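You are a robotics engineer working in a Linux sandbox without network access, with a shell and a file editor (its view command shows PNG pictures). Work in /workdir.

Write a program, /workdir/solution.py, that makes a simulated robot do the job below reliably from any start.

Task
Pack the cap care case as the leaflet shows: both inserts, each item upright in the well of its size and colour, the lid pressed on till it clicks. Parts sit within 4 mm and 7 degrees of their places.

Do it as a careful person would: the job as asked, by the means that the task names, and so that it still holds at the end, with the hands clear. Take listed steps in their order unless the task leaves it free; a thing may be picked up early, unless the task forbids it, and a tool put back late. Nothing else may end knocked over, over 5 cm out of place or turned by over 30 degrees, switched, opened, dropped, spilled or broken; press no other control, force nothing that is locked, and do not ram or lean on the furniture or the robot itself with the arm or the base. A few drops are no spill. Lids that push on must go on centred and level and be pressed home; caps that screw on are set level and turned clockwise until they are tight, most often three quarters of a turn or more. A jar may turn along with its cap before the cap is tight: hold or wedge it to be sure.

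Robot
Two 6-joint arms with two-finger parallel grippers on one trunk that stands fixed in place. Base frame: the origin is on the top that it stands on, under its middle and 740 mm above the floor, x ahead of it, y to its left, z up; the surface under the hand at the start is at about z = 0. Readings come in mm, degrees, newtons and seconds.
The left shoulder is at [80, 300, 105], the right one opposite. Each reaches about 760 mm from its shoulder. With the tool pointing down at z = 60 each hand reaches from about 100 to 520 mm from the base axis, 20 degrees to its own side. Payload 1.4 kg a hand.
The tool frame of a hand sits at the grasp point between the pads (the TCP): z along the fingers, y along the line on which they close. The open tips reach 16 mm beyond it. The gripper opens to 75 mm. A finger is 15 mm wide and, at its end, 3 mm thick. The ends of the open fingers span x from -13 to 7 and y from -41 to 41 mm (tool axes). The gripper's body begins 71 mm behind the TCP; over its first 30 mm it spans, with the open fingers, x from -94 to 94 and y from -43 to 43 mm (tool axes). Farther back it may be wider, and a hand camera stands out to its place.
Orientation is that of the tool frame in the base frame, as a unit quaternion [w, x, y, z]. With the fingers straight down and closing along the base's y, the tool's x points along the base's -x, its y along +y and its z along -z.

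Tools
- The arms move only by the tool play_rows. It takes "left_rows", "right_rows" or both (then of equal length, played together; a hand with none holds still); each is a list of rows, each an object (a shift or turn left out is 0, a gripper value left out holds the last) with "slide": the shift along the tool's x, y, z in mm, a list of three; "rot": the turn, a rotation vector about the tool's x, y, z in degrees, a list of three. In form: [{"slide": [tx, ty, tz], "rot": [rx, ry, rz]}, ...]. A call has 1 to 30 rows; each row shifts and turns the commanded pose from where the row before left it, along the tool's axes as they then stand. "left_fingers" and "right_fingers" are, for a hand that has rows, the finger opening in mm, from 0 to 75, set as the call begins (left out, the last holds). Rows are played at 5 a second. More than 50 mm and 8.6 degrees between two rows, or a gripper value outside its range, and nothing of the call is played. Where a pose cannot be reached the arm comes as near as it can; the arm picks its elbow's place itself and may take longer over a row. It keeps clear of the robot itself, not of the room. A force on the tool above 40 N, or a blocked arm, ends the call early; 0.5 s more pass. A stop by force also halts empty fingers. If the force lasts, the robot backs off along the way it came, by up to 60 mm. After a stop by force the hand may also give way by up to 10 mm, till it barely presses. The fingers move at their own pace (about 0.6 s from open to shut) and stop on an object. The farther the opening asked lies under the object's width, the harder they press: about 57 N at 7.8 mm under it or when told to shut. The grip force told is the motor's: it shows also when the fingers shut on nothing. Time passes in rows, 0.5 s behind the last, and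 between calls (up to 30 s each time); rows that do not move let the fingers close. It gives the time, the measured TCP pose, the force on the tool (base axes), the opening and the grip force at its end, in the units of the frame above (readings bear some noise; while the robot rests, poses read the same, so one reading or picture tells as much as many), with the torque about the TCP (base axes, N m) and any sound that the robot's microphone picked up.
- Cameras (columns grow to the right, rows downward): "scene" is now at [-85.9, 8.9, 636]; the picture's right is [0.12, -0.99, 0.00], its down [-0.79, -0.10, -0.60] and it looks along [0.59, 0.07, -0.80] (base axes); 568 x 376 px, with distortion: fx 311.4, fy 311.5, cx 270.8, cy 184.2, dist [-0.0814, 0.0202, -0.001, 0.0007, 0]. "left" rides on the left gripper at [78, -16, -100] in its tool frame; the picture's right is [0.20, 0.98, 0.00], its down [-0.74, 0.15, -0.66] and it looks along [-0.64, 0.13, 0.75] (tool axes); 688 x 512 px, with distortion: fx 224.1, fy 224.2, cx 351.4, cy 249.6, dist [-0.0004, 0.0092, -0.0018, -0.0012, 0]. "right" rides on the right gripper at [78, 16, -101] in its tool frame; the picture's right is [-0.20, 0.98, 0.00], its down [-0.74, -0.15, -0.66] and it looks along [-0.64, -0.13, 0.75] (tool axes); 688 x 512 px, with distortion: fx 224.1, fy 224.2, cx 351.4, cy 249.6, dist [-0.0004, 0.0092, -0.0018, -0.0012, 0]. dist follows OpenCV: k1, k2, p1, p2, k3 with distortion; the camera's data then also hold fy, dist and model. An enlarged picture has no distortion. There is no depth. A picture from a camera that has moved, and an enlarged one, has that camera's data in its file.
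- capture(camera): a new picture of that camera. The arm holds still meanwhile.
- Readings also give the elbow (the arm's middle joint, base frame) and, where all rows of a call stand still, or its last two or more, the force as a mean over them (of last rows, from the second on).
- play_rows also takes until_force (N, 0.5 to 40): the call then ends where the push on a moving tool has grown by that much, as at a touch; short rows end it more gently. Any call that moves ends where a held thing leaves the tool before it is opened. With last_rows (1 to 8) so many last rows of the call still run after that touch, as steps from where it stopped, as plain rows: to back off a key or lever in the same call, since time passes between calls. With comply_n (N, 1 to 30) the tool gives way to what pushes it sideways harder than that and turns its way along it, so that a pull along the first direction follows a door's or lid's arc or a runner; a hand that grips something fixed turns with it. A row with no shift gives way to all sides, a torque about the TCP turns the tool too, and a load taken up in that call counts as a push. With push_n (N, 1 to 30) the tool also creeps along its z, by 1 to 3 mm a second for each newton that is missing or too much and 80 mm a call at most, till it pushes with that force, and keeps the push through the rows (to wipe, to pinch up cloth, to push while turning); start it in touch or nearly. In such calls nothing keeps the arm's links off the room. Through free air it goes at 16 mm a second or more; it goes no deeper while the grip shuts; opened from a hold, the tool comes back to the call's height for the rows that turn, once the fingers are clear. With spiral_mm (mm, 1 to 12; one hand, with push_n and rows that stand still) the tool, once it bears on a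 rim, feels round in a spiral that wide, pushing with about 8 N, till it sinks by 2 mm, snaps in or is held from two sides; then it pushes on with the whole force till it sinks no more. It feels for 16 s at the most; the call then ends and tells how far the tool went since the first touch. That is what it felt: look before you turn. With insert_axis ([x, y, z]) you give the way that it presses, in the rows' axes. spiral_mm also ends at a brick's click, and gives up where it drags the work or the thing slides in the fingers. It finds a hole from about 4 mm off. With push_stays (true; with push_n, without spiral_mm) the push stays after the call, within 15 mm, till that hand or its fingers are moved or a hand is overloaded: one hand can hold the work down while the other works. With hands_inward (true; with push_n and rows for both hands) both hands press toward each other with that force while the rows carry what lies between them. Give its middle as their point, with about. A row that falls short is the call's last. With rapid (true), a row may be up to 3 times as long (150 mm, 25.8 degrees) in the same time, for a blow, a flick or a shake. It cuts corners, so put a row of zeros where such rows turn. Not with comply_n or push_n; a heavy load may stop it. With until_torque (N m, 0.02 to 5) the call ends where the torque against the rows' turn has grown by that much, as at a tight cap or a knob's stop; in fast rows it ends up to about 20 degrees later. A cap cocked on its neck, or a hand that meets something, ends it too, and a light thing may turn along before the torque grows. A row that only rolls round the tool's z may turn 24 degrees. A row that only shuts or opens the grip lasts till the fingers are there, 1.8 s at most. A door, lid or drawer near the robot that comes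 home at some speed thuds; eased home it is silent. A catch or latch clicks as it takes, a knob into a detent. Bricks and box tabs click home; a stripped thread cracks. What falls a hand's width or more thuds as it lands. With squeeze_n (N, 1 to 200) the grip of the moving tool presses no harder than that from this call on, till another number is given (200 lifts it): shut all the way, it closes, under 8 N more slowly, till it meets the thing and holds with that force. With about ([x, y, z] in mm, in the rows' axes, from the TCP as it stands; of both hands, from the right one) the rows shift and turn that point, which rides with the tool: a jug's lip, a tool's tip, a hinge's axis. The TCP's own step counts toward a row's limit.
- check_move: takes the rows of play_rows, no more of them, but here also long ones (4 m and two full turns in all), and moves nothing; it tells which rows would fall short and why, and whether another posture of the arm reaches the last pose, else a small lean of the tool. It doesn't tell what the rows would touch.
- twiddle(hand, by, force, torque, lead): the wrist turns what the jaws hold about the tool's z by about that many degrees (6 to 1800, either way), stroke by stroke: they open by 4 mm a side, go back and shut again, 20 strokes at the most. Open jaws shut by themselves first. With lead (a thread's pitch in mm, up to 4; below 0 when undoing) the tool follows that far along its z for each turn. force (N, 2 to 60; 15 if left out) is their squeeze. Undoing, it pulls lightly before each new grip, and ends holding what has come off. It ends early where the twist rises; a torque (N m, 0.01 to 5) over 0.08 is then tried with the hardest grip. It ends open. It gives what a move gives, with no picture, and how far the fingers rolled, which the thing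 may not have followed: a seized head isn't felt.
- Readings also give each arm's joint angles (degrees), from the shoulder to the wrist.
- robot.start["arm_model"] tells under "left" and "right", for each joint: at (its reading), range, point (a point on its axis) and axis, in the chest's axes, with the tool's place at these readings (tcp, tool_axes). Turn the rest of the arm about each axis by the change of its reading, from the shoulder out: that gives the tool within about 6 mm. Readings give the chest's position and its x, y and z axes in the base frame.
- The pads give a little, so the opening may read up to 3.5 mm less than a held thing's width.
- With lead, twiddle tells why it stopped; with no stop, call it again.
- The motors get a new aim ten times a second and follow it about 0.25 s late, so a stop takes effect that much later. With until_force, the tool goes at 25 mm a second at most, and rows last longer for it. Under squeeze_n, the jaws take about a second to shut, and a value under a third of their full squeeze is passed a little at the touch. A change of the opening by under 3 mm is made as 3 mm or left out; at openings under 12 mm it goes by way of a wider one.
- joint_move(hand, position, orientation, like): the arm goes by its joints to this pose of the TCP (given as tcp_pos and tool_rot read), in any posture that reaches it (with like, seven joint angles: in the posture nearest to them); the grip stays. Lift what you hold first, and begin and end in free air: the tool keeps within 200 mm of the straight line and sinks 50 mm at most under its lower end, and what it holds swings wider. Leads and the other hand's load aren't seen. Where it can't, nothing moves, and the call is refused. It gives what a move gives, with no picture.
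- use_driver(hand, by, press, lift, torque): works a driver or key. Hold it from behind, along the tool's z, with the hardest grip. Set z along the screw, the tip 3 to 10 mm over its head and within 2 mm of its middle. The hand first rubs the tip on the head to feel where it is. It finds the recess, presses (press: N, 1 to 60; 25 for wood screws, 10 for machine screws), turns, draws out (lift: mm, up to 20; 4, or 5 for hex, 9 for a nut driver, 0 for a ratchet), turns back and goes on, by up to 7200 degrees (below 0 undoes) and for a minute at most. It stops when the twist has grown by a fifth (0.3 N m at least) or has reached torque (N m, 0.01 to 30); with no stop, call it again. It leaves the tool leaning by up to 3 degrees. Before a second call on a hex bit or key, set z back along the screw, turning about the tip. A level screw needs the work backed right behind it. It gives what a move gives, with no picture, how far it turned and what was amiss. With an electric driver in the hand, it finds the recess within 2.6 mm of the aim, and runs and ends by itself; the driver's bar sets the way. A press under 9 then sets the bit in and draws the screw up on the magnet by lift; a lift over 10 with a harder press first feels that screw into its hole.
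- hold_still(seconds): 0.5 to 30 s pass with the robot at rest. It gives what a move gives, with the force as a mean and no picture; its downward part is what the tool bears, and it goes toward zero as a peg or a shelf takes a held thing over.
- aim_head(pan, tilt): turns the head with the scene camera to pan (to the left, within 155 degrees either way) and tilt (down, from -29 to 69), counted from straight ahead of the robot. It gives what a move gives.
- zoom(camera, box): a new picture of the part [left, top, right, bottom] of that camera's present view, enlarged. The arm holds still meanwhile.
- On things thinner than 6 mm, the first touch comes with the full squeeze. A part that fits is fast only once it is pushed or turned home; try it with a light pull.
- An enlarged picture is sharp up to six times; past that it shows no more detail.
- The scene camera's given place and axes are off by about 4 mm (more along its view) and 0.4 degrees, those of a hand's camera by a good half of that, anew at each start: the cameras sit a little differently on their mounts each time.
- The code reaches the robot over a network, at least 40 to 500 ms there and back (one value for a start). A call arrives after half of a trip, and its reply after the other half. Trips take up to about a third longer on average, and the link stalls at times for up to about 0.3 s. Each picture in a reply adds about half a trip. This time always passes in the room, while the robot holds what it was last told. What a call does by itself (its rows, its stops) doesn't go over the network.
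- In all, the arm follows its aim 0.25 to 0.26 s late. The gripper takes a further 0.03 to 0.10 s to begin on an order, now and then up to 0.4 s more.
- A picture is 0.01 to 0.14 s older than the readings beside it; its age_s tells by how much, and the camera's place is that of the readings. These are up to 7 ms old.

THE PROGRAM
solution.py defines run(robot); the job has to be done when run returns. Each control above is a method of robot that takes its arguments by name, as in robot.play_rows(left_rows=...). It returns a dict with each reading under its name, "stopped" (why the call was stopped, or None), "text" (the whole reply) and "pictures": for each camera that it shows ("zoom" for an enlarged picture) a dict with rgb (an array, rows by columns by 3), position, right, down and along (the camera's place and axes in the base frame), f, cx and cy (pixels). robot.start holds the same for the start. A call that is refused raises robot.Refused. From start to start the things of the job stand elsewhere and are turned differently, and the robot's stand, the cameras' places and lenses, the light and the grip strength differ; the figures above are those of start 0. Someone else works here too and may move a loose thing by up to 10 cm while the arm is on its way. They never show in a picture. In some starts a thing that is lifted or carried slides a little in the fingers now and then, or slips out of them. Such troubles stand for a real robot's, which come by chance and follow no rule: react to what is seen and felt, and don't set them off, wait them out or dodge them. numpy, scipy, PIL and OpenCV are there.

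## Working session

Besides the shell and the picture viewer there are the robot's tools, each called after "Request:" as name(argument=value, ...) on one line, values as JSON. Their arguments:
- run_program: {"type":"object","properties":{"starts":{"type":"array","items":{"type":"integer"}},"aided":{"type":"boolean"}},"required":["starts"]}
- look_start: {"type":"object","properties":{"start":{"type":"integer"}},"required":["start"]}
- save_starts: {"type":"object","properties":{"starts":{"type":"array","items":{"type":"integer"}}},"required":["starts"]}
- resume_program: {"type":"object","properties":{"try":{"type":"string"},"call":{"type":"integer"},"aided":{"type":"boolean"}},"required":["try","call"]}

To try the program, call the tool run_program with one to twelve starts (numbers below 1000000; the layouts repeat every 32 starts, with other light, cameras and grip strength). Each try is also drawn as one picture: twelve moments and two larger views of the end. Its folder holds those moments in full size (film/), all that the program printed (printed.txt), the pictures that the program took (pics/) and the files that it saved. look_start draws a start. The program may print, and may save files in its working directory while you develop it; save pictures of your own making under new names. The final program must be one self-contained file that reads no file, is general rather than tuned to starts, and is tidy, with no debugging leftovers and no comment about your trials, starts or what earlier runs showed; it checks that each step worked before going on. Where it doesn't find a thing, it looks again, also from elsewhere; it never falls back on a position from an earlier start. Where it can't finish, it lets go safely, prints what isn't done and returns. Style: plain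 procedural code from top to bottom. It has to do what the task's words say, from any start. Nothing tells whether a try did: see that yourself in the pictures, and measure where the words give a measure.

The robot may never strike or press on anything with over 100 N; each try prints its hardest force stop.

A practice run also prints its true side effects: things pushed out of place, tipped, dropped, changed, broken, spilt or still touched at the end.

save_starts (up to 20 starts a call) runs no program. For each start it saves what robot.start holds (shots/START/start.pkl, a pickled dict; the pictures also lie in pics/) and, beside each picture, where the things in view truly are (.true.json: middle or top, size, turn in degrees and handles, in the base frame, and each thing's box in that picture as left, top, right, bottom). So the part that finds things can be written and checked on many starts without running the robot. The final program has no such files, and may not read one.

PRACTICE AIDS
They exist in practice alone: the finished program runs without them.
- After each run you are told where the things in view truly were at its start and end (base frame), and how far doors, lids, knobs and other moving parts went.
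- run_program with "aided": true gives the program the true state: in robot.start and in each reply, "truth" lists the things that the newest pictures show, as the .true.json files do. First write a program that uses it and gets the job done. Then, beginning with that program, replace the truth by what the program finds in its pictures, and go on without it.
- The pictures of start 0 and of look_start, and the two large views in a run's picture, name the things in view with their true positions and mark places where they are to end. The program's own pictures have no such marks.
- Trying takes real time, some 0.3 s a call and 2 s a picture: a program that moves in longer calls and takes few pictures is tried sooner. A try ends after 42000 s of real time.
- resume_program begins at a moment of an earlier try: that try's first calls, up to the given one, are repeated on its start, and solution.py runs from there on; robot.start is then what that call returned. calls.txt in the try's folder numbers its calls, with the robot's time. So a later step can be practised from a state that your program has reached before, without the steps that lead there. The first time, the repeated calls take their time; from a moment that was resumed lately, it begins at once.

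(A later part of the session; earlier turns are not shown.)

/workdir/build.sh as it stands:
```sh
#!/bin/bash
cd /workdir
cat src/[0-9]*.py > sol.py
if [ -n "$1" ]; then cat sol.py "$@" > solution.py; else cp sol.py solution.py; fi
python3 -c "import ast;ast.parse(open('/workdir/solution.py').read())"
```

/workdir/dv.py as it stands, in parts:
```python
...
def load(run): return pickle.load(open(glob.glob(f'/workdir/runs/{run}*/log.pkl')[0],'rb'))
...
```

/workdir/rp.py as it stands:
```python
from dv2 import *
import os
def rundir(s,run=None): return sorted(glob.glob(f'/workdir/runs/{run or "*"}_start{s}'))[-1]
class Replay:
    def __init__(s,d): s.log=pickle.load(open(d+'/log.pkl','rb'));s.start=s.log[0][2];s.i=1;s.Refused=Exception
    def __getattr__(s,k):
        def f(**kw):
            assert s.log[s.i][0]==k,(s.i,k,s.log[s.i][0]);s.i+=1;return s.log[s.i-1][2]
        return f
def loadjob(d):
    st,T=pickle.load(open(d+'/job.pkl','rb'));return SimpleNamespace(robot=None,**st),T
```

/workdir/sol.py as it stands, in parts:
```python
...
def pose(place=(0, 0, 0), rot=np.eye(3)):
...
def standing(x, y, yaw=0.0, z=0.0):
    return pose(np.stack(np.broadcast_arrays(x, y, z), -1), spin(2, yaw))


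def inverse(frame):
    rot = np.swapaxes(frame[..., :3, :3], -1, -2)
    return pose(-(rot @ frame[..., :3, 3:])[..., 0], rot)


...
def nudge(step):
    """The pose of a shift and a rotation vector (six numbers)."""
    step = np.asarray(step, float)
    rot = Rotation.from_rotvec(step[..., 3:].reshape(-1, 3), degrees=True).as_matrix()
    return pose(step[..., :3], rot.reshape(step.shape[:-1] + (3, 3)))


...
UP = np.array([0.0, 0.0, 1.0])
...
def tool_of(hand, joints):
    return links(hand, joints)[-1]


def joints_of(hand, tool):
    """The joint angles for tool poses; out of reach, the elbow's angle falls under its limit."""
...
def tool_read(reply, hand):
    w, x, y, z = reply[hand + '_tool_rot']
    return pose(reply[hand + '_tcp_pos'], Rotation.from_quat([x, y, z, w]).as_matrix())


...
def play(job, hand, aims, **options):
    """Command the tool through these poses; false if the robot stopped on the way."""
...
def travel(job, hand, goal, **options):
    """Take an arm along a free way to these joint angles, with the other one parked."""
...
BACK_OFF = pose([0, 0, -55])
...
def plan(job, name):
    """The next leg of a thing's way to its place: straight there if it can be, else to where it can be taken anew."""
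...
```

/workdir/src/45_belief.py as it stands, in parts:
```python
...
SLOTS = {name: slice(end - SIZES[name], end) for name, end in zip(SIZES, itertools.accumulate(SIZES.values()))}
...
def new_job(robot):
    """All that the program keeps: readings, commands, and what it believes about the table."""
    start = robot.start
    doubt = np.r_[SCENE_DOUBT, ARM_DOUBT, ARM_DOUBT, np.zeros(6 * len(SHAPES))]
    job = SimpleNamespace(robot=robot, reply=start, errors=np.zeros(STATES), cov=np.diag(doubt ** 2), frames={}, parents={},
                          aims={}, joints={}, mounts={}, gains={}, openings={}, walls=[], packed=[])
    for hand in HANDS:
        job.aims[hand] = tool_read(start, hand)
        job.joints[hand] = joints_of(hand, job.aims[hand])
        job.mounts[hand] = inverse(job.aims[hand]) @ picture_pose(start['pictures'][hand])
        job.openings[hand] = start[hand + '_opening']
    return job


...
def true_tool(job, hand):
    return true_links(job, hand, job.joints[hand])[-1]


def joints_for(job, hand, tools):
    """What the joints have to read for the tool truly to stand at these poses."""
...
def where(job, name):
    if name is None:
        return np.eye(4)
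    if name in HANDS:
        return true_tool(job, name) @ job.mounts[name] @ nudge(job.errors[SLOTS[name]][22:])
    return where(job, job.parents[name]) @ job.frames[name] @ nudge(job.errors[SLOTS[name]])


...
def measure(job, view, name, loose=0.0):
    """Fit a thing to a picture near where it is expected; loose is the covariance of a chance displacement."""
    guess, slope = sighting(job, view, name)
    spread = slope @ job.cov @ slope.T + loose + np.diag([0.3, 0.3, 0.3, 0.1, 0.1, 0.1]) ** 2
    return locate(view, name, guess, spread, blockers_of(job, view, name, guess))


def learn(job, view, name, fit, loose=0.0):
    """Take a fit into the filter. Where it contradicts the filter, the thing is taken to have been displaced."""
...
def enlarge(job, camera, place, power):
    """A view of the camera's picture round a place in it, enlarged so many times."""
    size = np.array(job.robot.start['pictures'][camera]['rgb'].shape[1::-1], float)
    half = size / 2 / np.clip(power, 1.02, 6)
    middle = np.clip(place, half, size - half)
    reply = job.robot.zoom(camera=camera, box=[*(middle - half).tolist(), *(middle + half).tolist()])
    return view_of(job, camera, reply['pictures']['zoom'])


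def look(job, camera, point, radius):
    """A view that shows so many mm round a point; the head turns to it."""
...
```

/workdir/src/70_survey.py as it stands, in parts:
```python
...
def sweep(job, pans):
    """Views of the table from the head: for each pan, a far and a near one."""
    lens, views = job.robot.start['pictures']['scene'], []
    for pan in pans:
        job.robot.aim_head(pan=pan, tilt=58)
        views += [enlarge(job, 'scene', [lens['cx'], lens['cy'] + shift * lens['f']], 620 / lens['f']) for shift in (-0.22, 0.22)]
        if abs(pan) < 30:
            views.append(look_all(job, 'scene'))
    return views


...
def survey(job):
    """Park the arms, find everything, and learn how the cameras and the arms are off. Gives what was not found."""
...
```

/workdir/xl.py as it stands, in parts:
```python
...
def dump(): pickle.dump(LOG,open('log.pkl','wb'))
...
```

Request:
run_program(starts=[54,55,56,57,58,59,60,61,62,63], aided=true)

```text
start 54: the program ran to its end; ended at 78 s after 34 calls; force stops 0; side effects: none; picture: runs/017_start54/film.png
truly, at the start (base frame, mm): care case middle [306.0, -140.0, 16.0], turned -91.0 degrees; grey insert middle [525.0, -482.0, 21.0], turned -94.0 degrees; wash bottle middle [478.0, -44.0, 39.0], turned 151.0 degrees; rinse bottle middle [403.0, 208.0, 39.0], turned -98.0 degrees; proofer bottle middle [108.0, 124.0, 39.0], turned -173.0 degrees; wax jar middle [423.0, 65.0, 22.0], turned -149.0 degrees; paste jar middle [221.0, 70.0, 22.0], turned 48.0 degrees; balm jar middle [306.0, 141.0, 22.0], turned -180.0 degrees; green insert middle [510.0, -650.0, 21.0], turned -90.0 degrees; red fabric pen middle [374.0, -367.0, 44.0], turned -103.0 degrees; black fabric pen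 middle [363.0, -411.0, 44.0], turned -103.0 degrees; purple fabric pen middle [353.0, -455.0, 44.0], turned -103.0 degrees; teal fabric pen middle [342.0, -498.0, 44.0], turned -103.0 degrees; suede eraser middle [453.0, -350.0, 22.0], turned 113.0 degrees; sweatband tape middle [445.0, -183.0, 21.0], turned -85.0 degrees; felt brush middle [315.0, -605.0, 22.0], turned -177.0 degrees
truly, at the end (base frame, mm): care case middle [306.0, -140.0, 16.0], turned -91.0 degrees; grey insert middle [525.0, -482.0, 21.0], turned -94.0 degrees; wash bottle middle [478.0, -44.0, 39.0], turned 151.0 degrees; rinse bottle middle [403.0, 208.0, 39.0], turned -98.0 degrees; proofer bottle middle [108.0, 124.0, 39.0], turned -173.0 degrees; wax jar middle [423.0, 65.0, 22.0], turned -149.0 degrees; paste jar middle [221.0, 70.0, 22.0], turned 48.0 degrees; balm jar middle [306.0, 141.0, 22.0], turned -180.0 degrees; green insert middle [510.0, -650.0, 21.0], turned -90.0 degrees; red fabric pen middle [374.0, -367.0, 44.0], turned -103.0 degrees; black fabric pen middle [363.0, -411.0, 44.0], turned -103.0 degrees; purple fabric pen middle [353.0, -455.0, 44.0], turned -103.0 degrees; teal fabric pen middle [342.0, -498.0, 44.0], turned -103.0 degrees; suede eraser middle [453.0, -350.0, 22.0], turned 113.0 degrees; sweatband tape middle [445.0, -183.0, 21.0], turned -85.0 degrees; felt brush middle [315.0, -605.0, 22.0], turned -177.0 degrees
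missing [] worst (np.float64(1.6), 'care case') yaw (1.4, 'suede eraser') walls -740.0 -740.0 -995.0 t 139 77.6 leaflet True

start 55: the program ran to its end; ended at 73 s after 33 calls; force stops 0; side effects: none; picture: runs/017_start55/film.png
truly, at the start (base frame, mm): care case middle [267.0, 23.0, 16.0], turned 8.0 degrees; grey insert middle [510.0, -275.0, 21.0], turned -90.0 degrees; wash bottle middle [367.0, 220.0, 39.0], turned 99.0 degrees; rinse bottle middle [286.0, 466.0, 39.0], turned 142.0 degrees; proofer bottle middle [210.0, 340.0, 39.0], turned -90.0 degrees; wax jar middle [425.0, 310.0, 22.0], turned 31.0 degrees; paste jar middle [194.0, 491.0, 22.0], turned 44.0 degrees; balm jar middle [171.0, 232.0, 22.0], turned 127.0 degrees; green insert middle [539.0, -451.0, 21.0], turned 91.0 degrees; red fabric pen middle [353.0, -186.0, 44.0], turned -92.0 degrees; black fabric pen middle [351.0, -231.0, 44.0], turned -92.0 degrees; purple fabric pen middle [350.0, -276.0, 44.0], turned -92.0 degrees; teal fabric pen middle [349.0, -321.0, 44.0], turned -92.0 degrees; suede eraser middle [299.0, -298.0, 22.0], turned -180.0 degrees; sweatband tape middle [252.0, -420.0, 21.0], turned 50.0 degrees; felt brush middle [431.0, -148.0, 22.0], turned 134.0 degrees
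truly, at the end (base frame, mm): care case middle [267.0, 23.0, 16.0], turned 8.0 degrees; grey insert middle [510.0, -275.0, 21.0], turned -90.0 degrees; wash bottle middle [367.0, 220.0, 39.0], turned 99.0 degrees; rinse bottle middle [286.0, 466.0, 39.0], turned 142.0 degrees; proofer bottle middle [210.0, 340.0, 39.0], turned -90.0 degrees; wax jar middle [425.0, 310.0, 22.0], turned 31.0 degrees; paste jar middle [194.0, 491.0, 22.0], turned 44.0 degrees; balm jar middle [171.0, 232.0, 22.0], turned 127.0 degrees; green insert middle [539.0, -451.0, 21.0], turned 91.0 degrees; red fabric pen middle [353.0, -186.0, 44.0], turned -92.0 degrees; black fabric pen middle [351.0, -231.0, 44.0], turned -92.0 degrees; purple fabric pen middle [350.0, -276.0, 44.0], turned -92.0 degrees; teal fabric pen middle [349.0, -321.0, 44.0], turned -92.0 degrees; suede eraser middle [299.0, -298.0, 22.0], turned -180.0 degrees; sweatband tape middle [252.0, -420.0, 21.0], turned 50.0 degrees; felt brush middle [431.0, -148.0, 22.0], turned 134.0 degrees
missing [] worst (np.float64(1.1), 'rinse bottle') yaw (180.0, 'care case') walls -740.0 -540.0 -995.0 t 140 72.4 leaflet True

start 56: the program ran to its end; ended at 106 s after 58 calls; force stops 0; side effects: none; picture: runs/017_start56/film.png
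truly, at the start (base frame, mm): care case middle [308.0, -249.0, 16.0], turned -91.0 degrees; grey insert middle [516.0, -571.0, 21.0], turned -90.0 degrees; wash bottle middle [117.0, 13.0, 39.0], turned -151.0 degrees; rinse bottle middle [352.0, 172.0, 39.0], turned 73.0 degrees; proofer bottle middle [226.0, 122.0, 39.0], turned -158.0 degrees; wax jar middle [273.0, 36.0, 22.0], turned 134.0 degrees; paste jar middle [474.0, -75.0, 22.0], turned 30.0 degrees; balm jar middle [356.0, 13.0, 22.0], turned 139.0 degrees; green insert middle [488.0, -733.0, 21.0], turned -91.0 degrees; red fabric pen middle [326.0, -464.0, 44.0], turned -93.0 degrees; black fabric pen middle [324.0, -509.0, 44.0], turned -93.0 degrees; purple fabric pen middle [321.0, -554.0, 44.0], turned -93.0 degrees; teal fabric pen middle [319.0, -599.0, 44.0], turned -93.0 degrees; suede eraser middle [131.0, -578.0, 22.0], turned -67.0 degrees; sweatband tape middle [52.0, -666.0, 21.0], turned -144.0 degrees; felt brush middle [472.0, -369.0, 22.0], turned -175.0 degrees
truly, at the end (base frame, mm): care case middle [308.0, -249.0, 16.0], turned -91.0 degrees; grey insert middle [516.0, -571.0, 21.0], turned -90.0 degrees; wash bottle middle [117.0, 13.0, 39.0], turned -151.0 degrees; rinse bottle middle [352.0, 172.0, 39.0], turned 73.0 degrees; proofer bottle middle [226.0, 122.0, 39.0], turned -158.0 degrees; wax jar middle [273.0, 36.0, 22.0], turned 134.0 degrees; paste jar middle [474.0, -75.0, 22.0], turned 30.0 degrees; balm jar middle [356.0, 13.0, 22.0], turned 139.0 degrees; green insert middle [488.0, -733.0, 21.0], turned -91.0 degrees; red fabric pen middle [326.0, -464.0, 44.0], turned -93.0 degrees; black fabric pen middle [324.0, -509.0, 44.0], turned -93.0 degrees;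 purple fabric pen middle [321.0, -554.0, 44.0], turned -93.0 degrees; teal fabric pen middle [319.0, -599.0, 44.0], turned -93.0 degrees; sweatband tape middle [52.0, -666.0, 21.0], turned -144.0 degrees; felt brush middle [472.0, -369.0, 22.0], turned -175.0 degrees; stain soap middle [191.0, -468.0, 22.0], turned -108.0 degrees
missing [] worst (np.float64(2.5), 'suede eraser') yaw (0.6, 'suede eraser') walls -740.0 -840.0 -995.0 t 176 105.9 leaflet True

start 57: the program ran to its end; ended at 111 s after 58 calls; force stops 0; side effects: none; picture: runs/017_start57/film.png
truly, at the start (base frame, mm): care case middle [343.0, -254.0, 16.0], turned -89.0 degrees; grey insert middle [558.0, -587.0, 21.0], turned -92.0 degrees; wash bottle middle [181.0, -106.0, 39.0], turned 156.0 degrees; rinse bottle middle [242.0, -41.0, 39.0], turned -122.0 degrees; proofer bottle middle [257.0, 245.0, 39.0], turned -140.0 degrees; wax jar middle [158.0, 219.0, 22.0], turned -97.0 degrees; paste jar middle [177.0, -201.0, 22.0], turned 132.0 degrees; balm jar middle [131.0, -9.0, 22.0], turned -122.0 degrees; green insert middle [510.0, -750.0, 21.0], turned -90.0 degrees; red fabric pen middle [360.0, -468.0, 44.0], turned -94.0 degrees; black fabric pen middle [357.0, -513.0, 44.0], turned -94.0 degrees; purple fabric pen middle [355.0, -558.0, 44.0], turned -94.0 degrees; teal fabric pen middle [352.0, -603.0, 44.0], turned -94.0 degrees; suede eraser middle [229.0, -715.0, 22.0], turned -13.0 degrees; sweatband tape middle [490.0, -333.0, 21.0], turned -165.0 degrees; felt brush middle [128.0, -477.0, 22.0], turned -15.0 degrees
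truly, at the end (base frame, mm): care case middle [343.0, -254.0, 16.0], turned -89.0 degrees; grey insert middle [558.0, -587.0, 21.0], turned -92.0 degrees; wash bottle middle [181.0, -106.0, 39.0], turned 156.0 degrees; rinse bottle middle [242.0, -41.0, 39.0], turned -122.0 degrees; proofer bottle middle [257.0, 245.0, 39.0], turned -140.0 degrees; wax jar middle [158.0, 219.0, 22.0], turned -97.0 degrees; paste jar middle [177.0, -201.0, 22.0], turned 132.0 degrees; balm jar middle [131.0, -9.0, 22.0], turned -122.0 degrees; green insert middle [510.0, -750.0, 21.0], turned -90.0 degrees; red fabric pen middle [360.0, -468.0, 44.0], turned -94.0 degrees; black fabric pen middle [357.0, -513.0, 44.0], turned -94.0 degrees; purple fabric pen middle [355.0, -558.0, 44.0], turned -94.0 degrees; teal fabric pen middle [352.0, -603.0, 44.0], turned -94.0 degrees; sweatband tape middle [490.0, -333.0, 21.0], turned -165.0 degrees; stain soap middle [250.0, -451.0, 22.0], turned -149.0 degrees; lint refill middle [135.0, -363.0, 30.0], turned -17.0 degrees
missing [] worst (np.float64(1.9), 'purple fabric pen') yaw (0.8, 'felt brush') walls -740.0 -840.0 -995.0 t 169 111.2 leaflet True

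start 58: the program ran to its end; ended at 85 s after 34 calls; force stops 0; side effects: none; picture: runs/017_start58/film.png
truly, at the start (base frame, mm): care case middle [335.0, -160.0, 16.0], turned -90.0 degrees; grey insert middle [498.0, -482.0, 21.0], turned -86.0 degrees; wash bottle middle [190.0, -7.0, 39.0], turned 58.0 degrees; rinse bottle middle [454.0, 70.0, 39.0], turned -174.0 degrees; proofer bottle middle [220.0, 119.0, 39.0], turned -91.0 degrees; wax jar middle [298.0, 77.0, 22.0], turned 111.0 degrees; paste jar middle [223.0, 232.0, 22.0], turned 86.0 degrees; balm jar middle [435.0, 142.0, 22.0], turned 145.0 degrees; green insert middle [510.0, -650.0, 21.0], turned -90.0 degrees; red fabric pen middle [327.0, -392.0, 44.0], turned -78.0 degrees; black fabric pen middle [336.0, -436.0, 44.0], turned -78.0 degrees; purple fabric pen middle [345.0, -480.0, 44.0], turned -78.0 degrees; teal fabric pen middle [355.0, -524.0, 44.0], turned -78.0 degrees; suede eraser middle [478.0, -368.0, 22.0], turned 49.0 degrees; sweatband tape middle [479.0, -241.0, 21.0], turned 170.0 degrees; felt brush middle [304.0, -582.0, 22.0], turned 90.0 degrees
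truly, at the end (base frame, mm): care case middle [335.0, -160.0, 16.0], turned -90.0 degrees; grey insert middle [498.0, -482.0, 21.0], turned -86.0 degrees; wash bottle middle [190.0, -7.0, 39.0], turned 58.0 degrees; rinse bottle middle [454.0, 70.0, 39.0], turned -174.0 degrees; proofer bottle middle [220.0, 119.0, 39.0], turned -91.0 degrees; wax jar middle [298.0, 77.0, 22.0], turned 111.0 degrees; paste jar middle [223.0, 232.0, 22.0], turned 86.0 degrees; balm jar middle [435.0, 142.0, 22.0], turned 145.0 degrees; green insert middle [510.0, -650.0, 21.0], turned -90.0 degrees; red fabric pen middle [327.0, -392.0, 44.0], turned -78.0 degrees; black fabric pen middle [336.0, -436.0, 44.0], turned -78.0 degrees; purple fabric pen middle [345.0, -480.0, 44.0], turned -78.0 degrees; teal fabric pen middle [355.0, -524.0, 44.0], turned -78.0 degrees; suede eraser middle [478.0, -368.0, 22.0], turned 49.0 degrees; sweatband tape middle [479.0, -241.0, 21.0], turned 170.0 degrees; felt brush middle [304.0, -582.0, 22.0], turned 90.0 degrees
missing [] worst (np.float64(1.7), 'felt brush') yaw (0.7, 'felt brush') walls -740.0 -740.0 -995.0 t 138 84.4 leaflet True

start 59: the program ran to its end; ended at 73 s after 33 calls; force stops 0; side effects: none; picture: runs/017_start59/film.png
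truly, at the start (base frame, mm): care case middle [308.0, 101.0, 16.0], turned -85.0 degrees; grey insert middle [542.0, -226.0, 21.0], turned -83.0 degrees; wash bottle middle [141.0, 95.0, 39.0], turned -96.0 degrees; proofer bottle middle [325.0, 368.0, 39.0], turned 11.0 degrees; wax jar middle [97.0, 36.0, 22.0], turned 166.0 degrees; paste jar middle [287.0, 462.0, 22.0], turned 110.0 degrees; balm jar middle [117.0, 540.0, 22.0], turned 8.0 degrees; green insert middle [455.0, -403.0, 21.0], turned -89.0 degrees; red fabric pen middle [311.0, -123.0, 44.0], turned -91.0 degrees; black fabric pen middle [310.0, -168.0, 44.0], turned -91.0 degrees; purple fabric pen middle [310.0, -213.0, 44.0], turned -91.0 degrees; teal fabric pen middle [309.0, -258.0, 44.0], turned -91.0 degrees; suede eraser middle [44.0, -136.0, 22.0], turned 173.0 degrees; sweatband tape middle [215.0, -271.0, 21.0], turned -2.0 degrees; felt brush middle [90.0, -52.0, 22.0], turned 170.0 degrees; stain soap middle [131.0, -134.0, 22.0], turned -24.0 degrees
truly, at the end (base frame, mm): care case middle [308.0, 101.0, 16.0], turned -85.0 degrees; grey insert middle [542.0, -226.0, 21.0], turned -83.0 degrees; wash bottle middle [141.0, 95.0, 39.0], turned -96.0 degrees; proofer bottle middle [325.0, 368.0, 39.0], turned 11.0 degrees; wax jar middle [97.0, 36.0, 22.0], turned 166.0 degrees; paste jar middle [287.0, 462.0, 22.0], turned 110.0 degrees; green insert middle [455.0, -403.0, 21.0], turned -89.0 degrees; red fabric pen middle [311.0, -123.0, 44.0], turned -91.0 degrees; black fabric pen middle [310.0, -168.0, 44.0], turned -91.0 degrees; purple fabric pen middle [310.0, -213.0, 44.0], turned -91.0 degrees; teal fabric pen middle [309.0, -258.0, 44.0], turned -91.0 degrees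; suede eraser middle [44.0, -136.0, 22.0], turned 173.0 degrees; sweatband tape middle [215.0, -271.0, 21.0], turned -2.0 degrees; felt brush middle [90.0, -52.0, 22.0], turned 170.0 degrees; stain soap middle [131.0, -134.0, 22.0], turned -24.0 degrees; lint refill middle [390.0, -97.0, 30.0], turned 173.0 degrees
missing [] worst (np.float64(1.6), 'wax jar') yaw (0.5, 'suede eraser') walls -690.0 -490.0 -995.0 t 133 72.4 leaflet True

start 60: the program ran to its end; ended at 73 s after 33 calls; force stops 0; side effects: none; picture: runs/017_start60/film.png
truly, at the start (base frame, mm): care case middle [335.0, 140.0, 16.0], turned -90.0 degrees; grey insert middle [513.0, -180.0, 21.0], turned -94.0 degrees; wash bottle middle [476.0, 88.0, 39.0], turned -135.0 degrees; proofer bottle middle [381.0, 343.0, 39.0], turned -11.0 degrees; wax jar middle [181.0, 128.0, 22.0], turned 141.0 degrees; paste jar middle [270.0, 344.0, 22.0], turned -154.0 degrees; balm jar middle [179.0, 556.0, 22.0], turned 128.0 degrees; green insert middle [510.0, -350.0, 21.0], turned -90.0 degrees; red fabric pen middle [347.0, -105.0, 44.0], turned -89.0 degrees; black fabric pen middle [348.0, -150.0, 44.0], turned -89.0 degrees; purple fabric pen middle [348.0, -195.0, 44.0], turned -89.0 degrees; teal fabric pen middle [349.0, -240.0, 44.0], turned -89.0 degrees; suede eraser middle [227.0, -137.0, 22.0], turned -158.0 degrees; sweatband tape middle [240.0, -233.0, 21.0], turned 23.0 degrees; felt brush middle [150.0, 56.0, 22.0], turned -31.0 degrees; stain soap middle [252.0, -406.0, 22.0], turned 103.0 degrees
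truly, at the end (base frame, mm): care case middle [335.0, 140.0, 16.0], turned -90.0 degrees; grey insert middle [513.0, -180.0, 21.0], turned -94.0 degrees; wash bottle middle [476.0, 88.0, 39.0], turned -135.0 degrees; rinse bottle middle [218.0, 446.0, 39.0], turned 87.0 degrees; proofer bottle middle [381.0, 343.0, 39.0], turned -11.0 degrees; wax jar middle [181.0, 128.0, 22.0], turned 141.0 degrees; paste jar middle [270.0, 344.0, 22.0], turned -154.0 degrees; green insert middle [510.0, -350.0, 21.0], turned -90.0 degrees; red fabric pen middle [347.0, -105.0, 44.0], turned -89.0 degrees; black fabric pen middle [348.0, -150.0, 44.0], turned -89.0 degrees; purple fabric pen middle [348.0, -195.0, 44.0], turned -89.0 degrees; teal fabric pen middle [349.0, -240.0, 44.0], turned -89.0 degrees; suede eraser middle [227.0, -137.0, 22.0], turned -158.0 degrees; sweatband tape middle [240.0, -233.0, 21.0], turned 23.0 degrees; felt brush middle [150.0, 56.0, 22.0], turned -31.0 degrees; stain soap middle [252.0, -406.0, 22.0], turned 103.0 degrees
missing [] worst (np.float64(1.4), 'green insert') yaw (0.3, 'suede eraser') walls -740.0 -440.0 -995.0 t 141 73.1 leaflet True

start 61: the program ran to its end; ended at 82 s after 34 calls; force stops 0; side effects: none; picture: runs/017_start61/film.png
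truly, at the start (base frame, mm): care case middle [264.0, -162.0, 16.0], turned -77.0 degrees; grey insert middle [586.0, -473.0, 21.0], turned -95.0 degrees; wash bottle middle [366.0, 46.0, 39.0], turned 22.0 degrees; rinse bottle middle [354.0, 342.0, 39.0], turned -70.0 degrees; proofer bottle middle [336.0, 272.0, 39.0], turned 2.0 degrees; wax jar middle [232.0, 162.0, 22.0], turned 74.0 degrees; paste jar middle [358.0, 207.0, 22.0], turned -50.0 degrees; balm jar middle [243.0, 83.0, 22.0], turned -121.0 degrees; green insert middle [490.0, -651.0, 21.0], turned -89.0 degrees; red fabric pen middle [363.0, -389.0, 44.0], turned -95.0 degrees; black fabric pen middle [360.0, -433.0, 44.0], turned -95.0 degrees; purple fabric pen middle [356.0, -478.0, 44.0], turned -95.0 degrees; teal fabric pen middle [352.0, -523.0, 44.0], turned -95.0 degrees; suede eraser middle [248.0, -428.0, 22.0], turned 49.0 degrees; sweatband tape middle [83.0, -509.0, 21.0], turned 138.0 degrees; felt brush middle [435.0, -184.0, 22.0], turned -23.0 degrees
truly, at the end (base frame, mm): care case middle [264.0, -162.0, 16.0], turned -77.0 degrees; grey insert middle [586.0, -473.0, 21.0], turned -95.0 degrees; wash bottle middle [366.0, 46.0, 39.0], turned 22.0 degrees; rinse bottle middle [354.0, 342.0, 39.0], turned -70.0 degrees; proofer bottle middle [336.0, 272.0, 39.0], turned 2.0 degrees; wax jar middle [232.0, 162.0, 22.0], turned 74.0 degrees; paste jar middle [358.0, 207.0, 22.0], turned -50.0 degrees; balm jar middle [243.0, 83.0, 22.0], turned -121.0 degrees; green insert middle [490.0, -651.0, 21.0], turned -89.0 degrees; red fabric pen middle [363.0, -389.0, 44.0], turned -95.0 degrees; black fabric pen middle [360.0, -433.0, 44.0], turned -95.0 degrees; purple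 fabric pen middle [356.0, -478.0, 44.0], turned -95.0 degrees; teal fabric pen middle [352.0, -523.0, 44.0], turned -95.0 degrees; suede eraser middle [248.0, -428.0, 22.0], turned 49.0 degrees; felt brush middle [435.0, -184.0, 22.0], turned -23.0 degrees; stain soap middle [251.0, -651.0, 22.0], turned 75.0 degrees
missing [] worst (np.float64(2.0), 'green insert') yaw (1.4, 'suede eraser') walls -740.0 -740.0 -995.0 t 147 81.3 leaflet True

start 62: the program ran to its end; ended at 84 s after 33 calls; force stops 0; side effects: none; picture: runs/017_start62/film.png
truly, at the start (base frame, mm): care case middle [393.0, 138.0, 16.0], turned 81.0 degrees; grey insert middle [563.0, -171.0, 21.0], turned -98.0 degrees; wash bottle middle [222.0, 281.0, 39.0], turned -88.0 degrees; rinse bottle middle [301.0, 598.0, 39.0], turned 91.0 degrees; proofer bottle middle [228.0, 563.0, 39.0], turned -122.0 degrees; wax jar middle [193.0, 134.0, 22.0], turned 39.0 degrees; balm jar middle [253.0, 454.0, 22.0], turned 29.0 degrees; green insert middle [617.0, -346.0, 21.0], turned -92.0 degrees; red fabric pen middle [394.0, -118.0, 44.0], turned -86.0 degrees; black fabric pen middle [398.0, -162.0, 44.0], turned -86.0 degrees; purple fabric pen middle [401.0, -207.0, 44.0], turned -86.0 degrees; teal fabric pen middle [405.0, -252.0, 44.0], turned -86.0 degrees; suede eraser middle [264.0, -256.0, 22.0], turned 178.0 degrees; sweatband tape middle [310.0, -173.0, 21.0], turned 30.0 degrees; felt brush middle [469.0, -383.0, 22.0], turned -92.0 degrees; stain soap middle [461.0, -295.0, 22.0], turned -2.0 degrees
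truly, at the end (base frame, mm): care case middle [393.0, 138.0, 16.0], turned 81.0 degrees; grey insert middle [563.0, -171.0, 21.0], turned -98.0 degrees; wash bottle middle [222.0, 281.0, 39.0], turned -88.0 degrees; rinse bottle middle [301.0, 598.0, 39.0], turned 91.0 degrees; proofer bottle middle [228.0, 563.0, 39.0], turned -122.0 degrees; wax jar middle [193.0, 134.0, 22.0], turned 39.0 degrees; balm jar middle [253.0, 454.0, 22.0], turned 29.0 degrees; green insert middle [617.0, -346.0, 21.0], turned -92.0 degrees; red fabric pen middle [394.0, -118.0, 44.0], turned -86.0 degrees; black fabric pen middle [398.0, -162.0, 44.0], turned -86.0 degrees; purple fabric pen middle [401.0, -207.0, 44.0], turned -86.0 degrees; teal fabric pen middle [405.0, -252.0, 44.0], turned -86.0 degrees; suede eraser middle [264.0, -256.0, 22.0], turned 178.0 degrees; sweatband tape middle [310.0, -173.0, 21.0], turned 30.0 degrees; felt brush middle [469.0, -383.0, 22.0], turned -92.0 degrees; stain soap middle [461.0, -295.0, 22.0], turned -2.0 degrees
missing [] worst (np.float64(2.1), 'wax jar') yaw (0.9, 'stain soap') walls -740.0 -440.0 -995.0 t 137 82.9 leaflet True

start 63: the program ran to its end; ended at 75 s after 33 calls; force stops 0; side effects: none; picture: runs/017_start63/film.png
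truly, at the start (base frame, mm): care case middle [292.0, 41.0, 16.0], turned 44.0 degrees; grey insert middle [595.0, -276.0, 21.0], turned -82.0 degrees; wash bottle middle [188.0, 319.0, 39.0], turned 152.0 degrees; rinse bottle middle [166.0, 259.0, 39.0], turned -66.0 degrees; proofer bottle middle [477.0, 281.0, 39.0], turned -15.0 degrees; wax jar middle [302.0, 357.0, 22.0], turned 48.0 degrees; paste jar middle [169.0, 504.0, 22.0], turned 81.0 degrees; balm jar middle [330.0, 285.0, 22.0], turned -172.0 degrees; green insert middle [510.0, -450.0, 21.0], turned -90.0 degrees; red fabric pen middle [365.0, -225.0, 44.0], turned -94.0 degrees; black fabric pen middle [363.0, -270.0, 44.0], turned -94.0 degrees; purple fabric pen middle [360.0, -314.0, 44.0], turned -94.0 degrees; teal fabric pen middle [357.0, -359.0, 44.0], turned -94.0 degrees; suede eraser middle [281.0, -254.0, 22.0], turned 139.0 degrees; sweatband tape middle [186.0, -231.0, 21.0], turned 34.0 degrees; felt brush middle [348.0, -450.0, 22.0], turned -159.0 degrees
truly, at the end (base frame, mm): care case middle [292.0, 41.0, 16.0], turned 44.0 degrees; grey insert middle [595.0, -276.0, 21.0], turned -82.0 degrees; rinse bottle middle [166.0, 259.0, 39.0], turned -66.0 degrees; proofer bottle middle [477.0, 281.0, 39.0], turned -15.0 degrees; wax jar middle [302.0, 357.0, 22.0], turned 48.0 degrees; balm jar middle [330.0, 285.0, 22.0], turned -172.0 degrees; green insert middle [510.0, -450.0, 21.0], turned -90.0 degrees; red fabric pen middle [365.0, -225.0, 44.0], turned -94.0 degrees; black fabric pen middle [363.0, -270.0, 44.0], turned -94.0 degrees; purple fabric pen middle [360.0, -314.0, 44.0], turned -94.0 degrees; teal fabric pen middle [357.0, -359.0, 44.0], turned -94.0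 degrees; suede eraser middle [281.0, -254.0, 22.0], turned 139.0 degrees; sweatband tape middle [186.0, -231.0, 21.0], turned 34.0 degrees; felt brush middle [348.0, -450.0, 22.0], turned -159.0 degrees; stain soap middle [238.0, -453.0, 22.0], turned -22.0 degrees; lint refill middle [232.0, -369.0, 30.0], turned 107.0 degrees
missing [] worst (np.float64(2.2), 'grey insert') yaw (0.4, 'suede eraser') walls -740.0 -540.0 -995.0 t 136 74.5 leaflet True
```

```bash
cd /workdir
export OMP_NUM_THREADS=1 OPENBLAS_NUM_THREADS=1; (python3 h8.py $(seq 32 47) > /tmp/a.txt 2>&1 &) ; python3 h8.py $(seq 48 51) $(seq 53 63) > /tmp/b.txt 2>&1; sleep 20; cat /tmp/a.txt /tmp/b.txt
```

```text
Still running in the background as job /tmp/bash_jobs.1000/c37a984657da (pid 4206).
```

```bash
cat /tmp/a.txt /tmp/b.txt
```

```text
32 0 15s FAIL grey insert [[0, 11], [19, 0]] at [ 532. -166.] -93 | FAIL felt brush [[2, 7], [0, 0]] at [ 187. -298.] -1 | FAIL case lid [[0, 0], [27, 4]] at [546. 553.] 119
33 1 34s stain soa:relay t24 c0.3 | FAIL felt brush [[15, 13], [0, 0]] at [251. -82.] 7
34 2 18s FAIL balm jar [[0, 0], [7, 9]] at [151. 300.] 0 | FAIL felt brush [[0, 15], [0, 0]] at [ 497. -182.] 5 | FAIL case lid [[0, 0], [12, 23]] at [540. 431.] 116
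35 3 16s FAIL felt brush [[0, 16], [0, 0]] at [ 162. -518.] 72 | FAIL case lid [[0, 0], [7, 27]] at [548. 255.] 104
36 4 14s stain soa:relay t8 c0.1 | FAIL felt brush [[10, 9], [0, 0]] at [ 127. -153.] 25 | FAIL case lid [[0, 0], [24, 10]] at [507. 526.] 97
37 5 117s FAIL felt brush [[0, 14], [0, 0]] at [ 451. -190.] 79 | case lid:relay t24 c0.4
38 6 12s grey inse:relay t24 c0.5 | FAIL felt brush [[0, 13], [0, 0]] at [ 285. -366.] 2 | FAIL case lid [[0, 0], [24, 10]] at [556. 621.] 98
39 7 101s stain soa:relay t24 c0.4 | FAIL felt brush [[12, 9], [0, 0]] at [132. -78.] 78 | case lid:relay t24 c0.5
40 8 13s FAIL felt brush [[0, 11], [0, 0]] at [ 357. -665.] 70
41 9 103s FAIL felt brush [[10, 15], [0, 0]] at [ 230. -177.] 66 | case lid:relay t31 c0.6
42 10 17s green ins:relay t38 c4.9 | grey inse:relay t24 c0.7 | FAIL felt brush [[4, 9], [0, 0]] at [ 226. -243.] 0 | FAIL case lid [[0, 0], [23, 4]] at [527. 625.] 93
43 11 103s green ins:relay t50 c3.7 | FAIL felt brush [[4, 7], [0, 0]] at [ 185. -270.] 102 | case lid:relay t38 c1.8
48 16 20s green ins:relay t31 c0.6 | grey inse:relay t24 c1.0 | FAIL felt brush [[14, 15], [0, 0]] at [118. -90.] 12 | case lid: t44 c5.7
49 17 32s FAIL felt brush [[0, 15], [0, 0]] at [ 237. -556.] 32
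50 18 20s grey inse:relay t31 c0.6 | FAIL felt brush [[0, 12], [0, 0]] at [ 424. -202.] 153 | FAIL case lid [[0, 0], [27, 11]] at [549. 635.] 121
51 19 124s grey inse:relay t16 c0.4 | balm jar: t44 c5.6 | FAIL felt brush [[15, 19], [0, 0]] at [ 205. -153.] 168 | case lid:relay t38 c1.9
53 21 21s FAIL green insert [[0, 0], [0, 23]] at [ 534. -750.] -88 | FAIL felt brush [[0, 10], [0, 0]] at [  35. -476.] 101 | case lid:relay t44 c3.7
54 22 14s stain soa:relay t-15 c4.3 | FAIL felt brush [[0, 14], [0, 0]] at [ 314. -605.] 3 | FAIL case lid [[0, 0], [11, 24]] at [543. 282.] 92
55 23 66s FAIL felt brush [[2, 10], [0, 0]] at [ 431. -148.] 133
56 24 10s FAIL green insert [[0, 0], [0, 21]] at [ 486. -732.] -91 | FAIL felt brush [[0, 15], [0, 0]] at [ 471. -368.] 5 | FAIL case lid [[0, 0], [1, 17]] at [534. 169.] 82
57 25 16s FAIL green insert [[0, 0], [0, 24]] at [ 508. -749.] -90 | FAIL felt brush [[0, 17], [0, 0]] at [ 127. -477.] -14 | case lid:relay t24 c0.8
58 26 13s FAIL felt brush [[0, 11], [0, 0]] at [ 303. -581.] 89
```

```bash
cd /workdir && kill -- -$(cat /tmp/bash_jobs.1000/c37a984657da/pid); pkill -f h8.py; tail -n 8 /tmp/a.txt | cut -c1-260 | tail -4; python3 - <<'EOF'
import pickle
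log=pickle.load(open('runs/017_start55/log.pkl','rb'))
r=log[1][2]; print({k:v for k,v in r.items() if k not in('truth','pictures')})
print(log[0][2]['truth'][0]); print(log[0][2]['truth'][1])
print([ (k,list(r.keys())) for k,kw,r in log if k=='zoom'][0])
EOF
head -12 runs/017_start55/calls.txt | cut -c1-200; ls runs/017_start55; du -sh runs; df -h /workdir | tail -1
```

```text
44 12 29s FAIL green insert [[0, 0], [4, 22]] at [ 508. -756.] -90 | FAIL felt brush [[0, 14], [0, 0]] at [ 283. -512.] 147 | FAIL case lid [[0, 0], [1, 17]] at [571. 147.] 76
45 13 18s green ins:relay t50 c2.0 | FAIL felt brush [[0, 10], [0, 0]] at [ 465. -339.] 47 | FAIL case lid [[0, 0], [0, 21]] at [544. 330.] 100
46 14 14s FAIL felt brush [[6, 4], [0, 0]] at [ 128. -208.] 27 | FAIL case lid [[0, 0], [2, 25]] at [555. 286.] 105
47 15 37s FAIL green insert [[0, 0], [2, 17]] at [ 611. -653.] -93 | FAIL felt brush [[6, 19], [0, 0]] at [ 211. -156.] 20
{'stopped': None, 'text': "time_s: 6.0\nleft_tcp_pos: [298.0, 298.1, 596.9]\nleft_tool_rot: [0.84, 0.0, 0.543, 0.0]\nleft_ft_force: [0.5, 1.8, -3.2]\nleft_moment: [-0.08, -0.02, -0.01]\nleft_opening: 75.0\nleft_finger_force: 0.1\nleft_joint angles: [1.6, -34.5, 0.0, 79.4, 20.9, 91.4, -0.6]\nleft_elbow: [-70.0, 304.0, 323.0]\nright_tcp_pos: [398.0, -296.9, 120.3]\nright_tool_rot: [-0.015, 0.004, 1.0, 0.001]\nright_ft_force: [0.0, 0.8, 0.3]\nright_moment: [-0.01, 0.02, 0.01]\nright_opening: 75.0\nright_finger_force: 0.1\nright_joint angles: [0.4, 26.4, 0.0, 73.3, 82.0, 89.9, 0.9]\nright_elbow: [197.9, -299.0, 340.9]\nleft joints allow a turn about the tool's z of: [100.0, -100.0]\nchest position: [0.1, -0.0, 105.1]\nchest axes: [[1.0, 0.0, 0.0], [0.0, 1.0, 0.0], [0.0, 0.0, 1.0]]\nhead pan, tilt: [8.0, 58.5]", 'time_s': 6.0, 'left_tcp_pos': [298.0, 298.1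, 596.9], 'left_tool_rot': [0.84, 0.0, 0.543, 0.0], 'left_ft_force': [0.5, 1.8, -3.2], 'left_moment': [-0.08, -0.02, -0.01], 'left_opening': 75.0, 'left_finger_force': 0.1, 'left_joint angles': [1.6, -34.5, 0.0, 79.4, 20.9, 91.4, -0.6], 'left_elbow': [-70.0, 304.0, 323.0], 'right_tcp_pos': [398.0, -296.9, 120.3], 'right_tool_rot': [-0.015, 0.004, 1.0, 0.001], 'right_ft_force': [0.0, 0.8, 0.3], 'right_moment': [-0.01, 0.02, 0.01], 'right_opening': 75.0, 'right_finger_force': 0.1, 'right_joint angles': [0.4, 26.4, 0.0, 73.3, 82.0, 89.9, 0.9], 'right_elbow': [197.9, -299.0, 340.9], "left joints allow a turn about the tool's z of": [100.0, -100.0], 'chest position': [0.1, -0.0, 105.1], 'chest axes': [[1.0, 0.0, 0.0], [0.0, 1.0, 0.0], [0.0, 0.0, 1.0]], 'head pan, tilt': [8.0, 58.5]}
{'name': 'care case', 'centre': [267.0, 23.0, 16.0], 'size': [308.0, 198.0, 32.0], 'yaw': 8.0, 'tilt': 0, 'foot_top_z': [0.0, 32.0]}
{'name': 'grey insert', 'centre': [510.0, -275.0, 21.0], 'size': [144.0, 184.0, 42.0], 'yaw': -90.0, 'tilt': 0, 'foot_top_z': [0.0, 42.0]}
('zoom', ['stopped', 'text', '2.41 times; it has an f, cx and cy of its own', 'truth', 'pictures'])
1 6.0 s play_rows
2 12.1 s play_rows
3 13.9 s aim_head
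4 14.0 s zoom
5 14.2 s zoom
6 15.9 s aim_head
7 16.0 s zoom
8 16.2 s zoom
9 16.4 s capture
10 18.1 s aim_head
11 18.2 s zoom
12 18.4 s zoom
calls.txt
film
film.png
job.pkl
log.pkl
pics
printed.txt
solution.py
1.5G	runs
/dev/vda        252G  3.4G   78G   5% /
```

```bash
cd /workdir && python3 - <<'EOF'
import re
p='src/45_belief.py';s=open(p).read()
s=s.replace("""aims={}, joints={}, mounts={}, gains={}, openings={}, walls=[], packed=[])""","""lenses=start['pictures'], aims={}, joints={}, mounts={}, gains={}, openings={}, walls=[], packed=[])""")
s=s.replace("job.robot.start['pictures'][camera]","job.lenses[camera]")
open(p,'w').write(s)
p='src/70_survey.py';s=open(p).read()
s=s.replace("job.robot.start['pictures']['scene']","job.lenses['scene']")
open(p,'w').write(s)
EOF
grep -n "robot.start" src/*.py
cat > spy.py <<'EOF'


import pickle,time,traceback,os,glob
np.set_printoptions(precision=1,suppress=True,linewidth=170)
class Spy:
    """dev only: logs every call"""
    def __init__(s,robot,n=0): s.r=robot;s.n=n;s.start=robot.start;s.Refused=robot.Refused;s.log=[('start',{},robot.start)];s.truth={t['name']:t for t in robot.start.get('truth',[])}
    def __getattr__(s,k):
        def f(**kw):
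            s.n+=1
            r=getattr(s.r,k)(**kw);s.log.append((k,kw,r))
            for t in r.get('truth',[]): s.truth[t['name']]=t
            return r
        return f
def tpose(t): return standing(t['centre'][0],t['centre'][1],t['yaw'],t['foot_top_z'][0])
def jobstate(job): return {k:v for k,v in vars(job).items() if k!='robot'}
def snap(job):
    st=jobstate(job);st['reply']={k:v for k,v in st['reply'].items() if k!='pictures'}
    pickle.dump((st,job.robot.truth),open(f'snap{job.robot.n}.pkl','wb'))
def begin(robot):
    """fresh job, or the one saved at the call that this run resumes from"""
    if robot.start.get('time_s',1)==0:
        return new_job(Spy(robot)),False
    d,n=open('/workdir/resume.txt').read().split()
    st,T=pickle.load(open(f'/workdir/runs/{d}/snap{n}.pkl','rb'))
    spy=Spy(robot,int(n));spy.truth.update(T)
    return SimpleNamespace(robot=spy,**st),True
def finish(job):
    pickle.dump(job.robot.log,open('log.pkl','wb'));pickle.dump((jobstate(job),job.robot.truth),open('job.pkl','wb'))
EOF
cat > e9.py <<'EOF'
def aim_for(job,hand,tool): return tool_of(hand,joints_for(job,hand,tool))
def run(robot):
    job,res=begin(robot)
    try:
        if not res: survey(job);snap(job);print('snap',job.robot.n)
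        name='green insert';leg=plan(job,name);hand=leg.hand
        travel(job,hand,joints_for(job,hand,where(job,name)@leg.grip@BACK_OFF),fingers=40)
        rec=[]
        def state(tag,see=True):
            r=tool_read(job.reply,hand);d=r[:3,3]-job.aims[hand][:3,3]
            dq=joints_of(hand,r)-joints_of(hand,job.aims[hand])
            s=''
            if see:
                v=look(job,hand,where(job,name)[:3,3]+20*UP,110);fit=measure(job,v,name)
                if fit:
                    if not rec: learn(job,v,name,fit);rec.append(where(job,name))
                    cam=rec[0]@inverse(fit['seen']);tcp=cam@inverse(job.mounts[hand]@nudge(job.errors[SLOTS[hand]][22:]))
                    s=f"seen-model {tcp[:3,3]-true_tool(job,hand)[:3,3]} q {fit['quality']:.2f}"
            print(tag,'read-cmd',d.round(1),'dq',dq.round(1),'F',job.reply[hand+'_ft_force'],s)
        state('arrive')
        play(job,hand,[job.aims[hand]]*3);state('still')
        for ax in range(3):
            for d in (1,1,1,1,-1,-1,-1,-1,-1,-1,-1,-1,4):
                play(job,hand,[pose(np.eye(3)[ax]*d)@job.aims[hand]]);state(f'ax{ax} {d:+}',ax<2 or d==4)
    finally: finish(job)
EOF
./build.sh spy.py e9.py
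```

```text
src/45_belief.py:22:    start = robot.start
```

Request:
run_program(starts=[32], aided=true)

```text
start 32: the program ran to its end; ended at 111 s after 103 calls; force stops 0; side effects: none; picture: runs/018_start32/film.png
truly, at the start (base frame, mm): care case middle [349.0, 182.0, 16.0], turned -91.0 degrees; grey insert middle [533.0, -165.0, 21.0], turned -93.0 degrees; wash bottle middle [171.0, 244.0, 39.0], turned 99.0 degrees; rinse bottle middle [493.0, 334.0, 39.0], turned -136.0 degrees; proofer bottle middle [239.0, 504.0, 39.0], turned -73.0 degrees; wax jar middle [324.0, 600.0, 22.0], turned 83.0 degrees; balm jar middle [329.0, 396.0, 22.0], turned 19.0 degrees; green insert middle [548.0, -349.0, 21.0], turned -90.0 degrees; red fabric pen middle [342.0, -100.0, 44.0], turned -79.0 degrees; black fabric pen middle [351.0, -144.0, 44.0], turned -79.0 degrees; purple fabric pen middle [360.0, -188.0, 44.0], turned -79.0 degrees; teal fabric pen middle [369.0, -232.0, 44.0], turned -79.0 degrees; suede eraser middle [154.0, 67.0, 22.0], turned -112.0 degrees; sweatband tape middle [150.0, -108.0, 21.0], turned 87.0 degrees; felt brush middle [188.0, -297.0, 22.0], turned 178.0 degrees; stain soap middle [142.0, -205.0, 22.0], turned 37.0 degrees
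truly, at the end (base frame, mm): care case middle [349.0, 182.0, 16.0], turned -91.0 degrees; grey insert middle [533.0, -165.0, 21.0], turned -93.0 degrees; wash bottle middle [171.0, 244.0, 39.0], turned 99.0 degrees; rinse bottle middle [493.0, 334.0, 39.0], turned -136.0 degrees; balm jar middle [329.0, 396.0, 22.0], turned 19.0 degrees; green insert middle [548.0, -349.0, 21.0], turned -90.0 degrees; red fabric pen middle [342.0, -100.0, 44.0], turned -79.0 degrees; black fabric pen middle [351.0, -144.0, 44.0], turned -79.0 degrees; purple fabric pen middle [360.0, -188.0, 44.0], turned -79.0 degrees; teal fabric pen middle [369.0, -232.0, 44.0], turned -79.0 degrees; suede eraser middle [154.0, 67.0, 22.0], turned -112.0 degrees; sweatband tape middle [150.0, -108.0, 21.0], turned 87.0 degrees; felt brush middle [188.0, -297.0, 22.0], turned 178.0 degrees; stain soap middle [142.0, -205.0, 22.0], turned 37.0 degrees; lint refill middle [244.0, -123.0, 30.0], turned -5.0 degrees; case lid middle [546.0, 555.0, 47.0], turned -60.0 degrees
 [ 0.4 -0.7  0.9] dq [-0.1  0.1 -0.3  0.2 -0.1 -0.2] F [-1.8, -0.8, -0.7] seen-model [-0.2 -2.3 -0. ] q 0.80
ax1 +1 read-cmd [ 0.5 -0.8  1.2] dq [-0.1  0.1 -0.4  0.3  0.  -0.1] F [-2.5, 0.3, -0.7] seen-model [-0.3 -1.9  0.1] q 0.80
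ax1 -1 read-cmd [ 0.2 -0.8  1.2] dq [-0.1 -0.1 -0.1  0.   0.   0. ] F [-0.5, 0.3, 0.3] seen-model [ 0.2  0.  -0.1] q 0.81
ax1 -1 read-cmd [0.1 1.2 1.1] dq [ 0.2 -0.2  0.  -0.   0.1  0.1] F [-6.5, -0.3, -1.5] seen-model [-0.1 -1.3  0.3] q 0.80
ax1 -1 read-cmd [0.2 0.2 1.2] dq [ 0.  -0.1 -0.1  0.   0.1  0.2] F [-1.6, 0.6, -0.9] seen-model [ 0.1 -0.3  0.1] q 0.80
ax1 -1 read-cmd [0.2 0.8 1.2] dq [ 0.1 -0.1 -0.   0.   0.1  0.1] F [-0.6, 0.3, -0.6] seen-model [ 0.2 -0.1  0.1] q 0.80
ax1 -1 read-cmd [0.  1.1 1.1] dq [ 0.2 -0.2  0.1 -0.1  0.2  0.2] F [-1.3, -0.1, 0.8] seen-model [0.1 0.3 0.1] q 0.80
ax1 -1 read-cmd [0.1 0.5 1.3] dq [ 0.1 -0.2 -0.  -0.   0.2  0.2] F [-0.7, -0.4, 0.2] seen-model [ 0.2  0.1 -0.2] q 0.80
ax1 -1 read-cmd [-0.2  0.8  1.1] dq [ 0.2 -0.2  0.2 -0.1  0.2  0.2] F [-1.6, -0.4, 0.1] seen-model [0.2 0.3 0.2] q 0.80
ax1 -1 read-cmd [-0.3 -0.2  1.3] dq [ 0.1 -0.3  0.1 -0.1  0.3  0.1] F [-0.2, 0.9, -0.5] seen-model [ 0.  -0.  -0.1] q 0.81
ax1 +4 read-cmd [ 0.  -1.8  1.3] dq [-0.2 -0.1 -0.1  0.   0.1 -0.2] F [-0.5, -0.1, -0.5] seen-model [-0.1 -1.9 -0.2] q 0.81
ax2 +1 read-cmd [ 0.2 -1.7  1.1] dq [-0.2 -0.1 -0.1  0.   0.1 -0.2] F [2.4, -0.5, 0.1] 
ax2 +1 read-cmd [ 0.2 -1.3  0.8] dq [-0.1 -0.1 -0.  -0.1  0.1 -0.1] F [4.7, 0.5, 1.0] 
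ax2 +1 read-cmd [ 0.1 -1.4  1. ] dq [-0.1 -0.1 -0.  -0.   0.1 -0.1] F [-0.9, -0.5, -1.7] 
ax2 +1 read-cmd [-0.4 -0.7 -0.3] dq [-0.  -0.1  0.3 -0.2  0.2 -0. ] F [0.8, -0.4, -0.6] 
ax2 -1 read-cmd [-0.3 -0.9  0.5] dq [-0.1 -0.1  0.1 -0.   0.1 -0.1] F [-0.4, -0.4, 0.4] 
ax2 -1 read-cmd [ 0.  -1.   1.6] dq [-0.1 -0.1 -0.1  0.1  0.1 -0.1] F [-0.3, -0.3, 0.7] 
ax2 -1 read-cmd [-0.2 -1.4  0.9] dq [-0.1 -0.1 -0.1  0.1  0.1 -0. ] F [-4.4, 0.5, -0.4] 
ax2 -1 read-cmd [ 0.2 -1.1  1.5] dq [-0.1 -0.1 -0.2  0.1  0.1 -0.1] F [1.0, -0.2, 1.0] 
ax2 -1 read-cmd [-0.1 -0.6  1.3] dq [-0.  -0.1 -0.2  0.2  0.2 -0. ] F [1.8, -0.1, 0.7] 
ax2 -1 read-cmd [ 0.  -0.9  1.1] dq [-0.1 -0.2  0.  -0.   0.1 -0.1] F [1.5, 0.0, 1.2] 
ax2 -1 read-cmd [ 0.  -1.1  1.8] dq [-0.1 -0.2 -0.1  0.1  0.1 -0.1] F [0.7, 0.1, 2.1] 
ax2 -1 read-cmd [-0.2 -0.8  1. ] dq [-0.  -0.1 -0.1  0.1  0.1 -0.1] F [0.1, 0.0, -0.1] 
ax2 +4 read-cmd [-0.7 -1.8 -0.7] dq [-0.2 -0.2  0.4 -0.3 -0.  -0.1] F [5.3, -0.8, 1.2] seen-model [-0.  -1.5 -0.1] q 0.80
```

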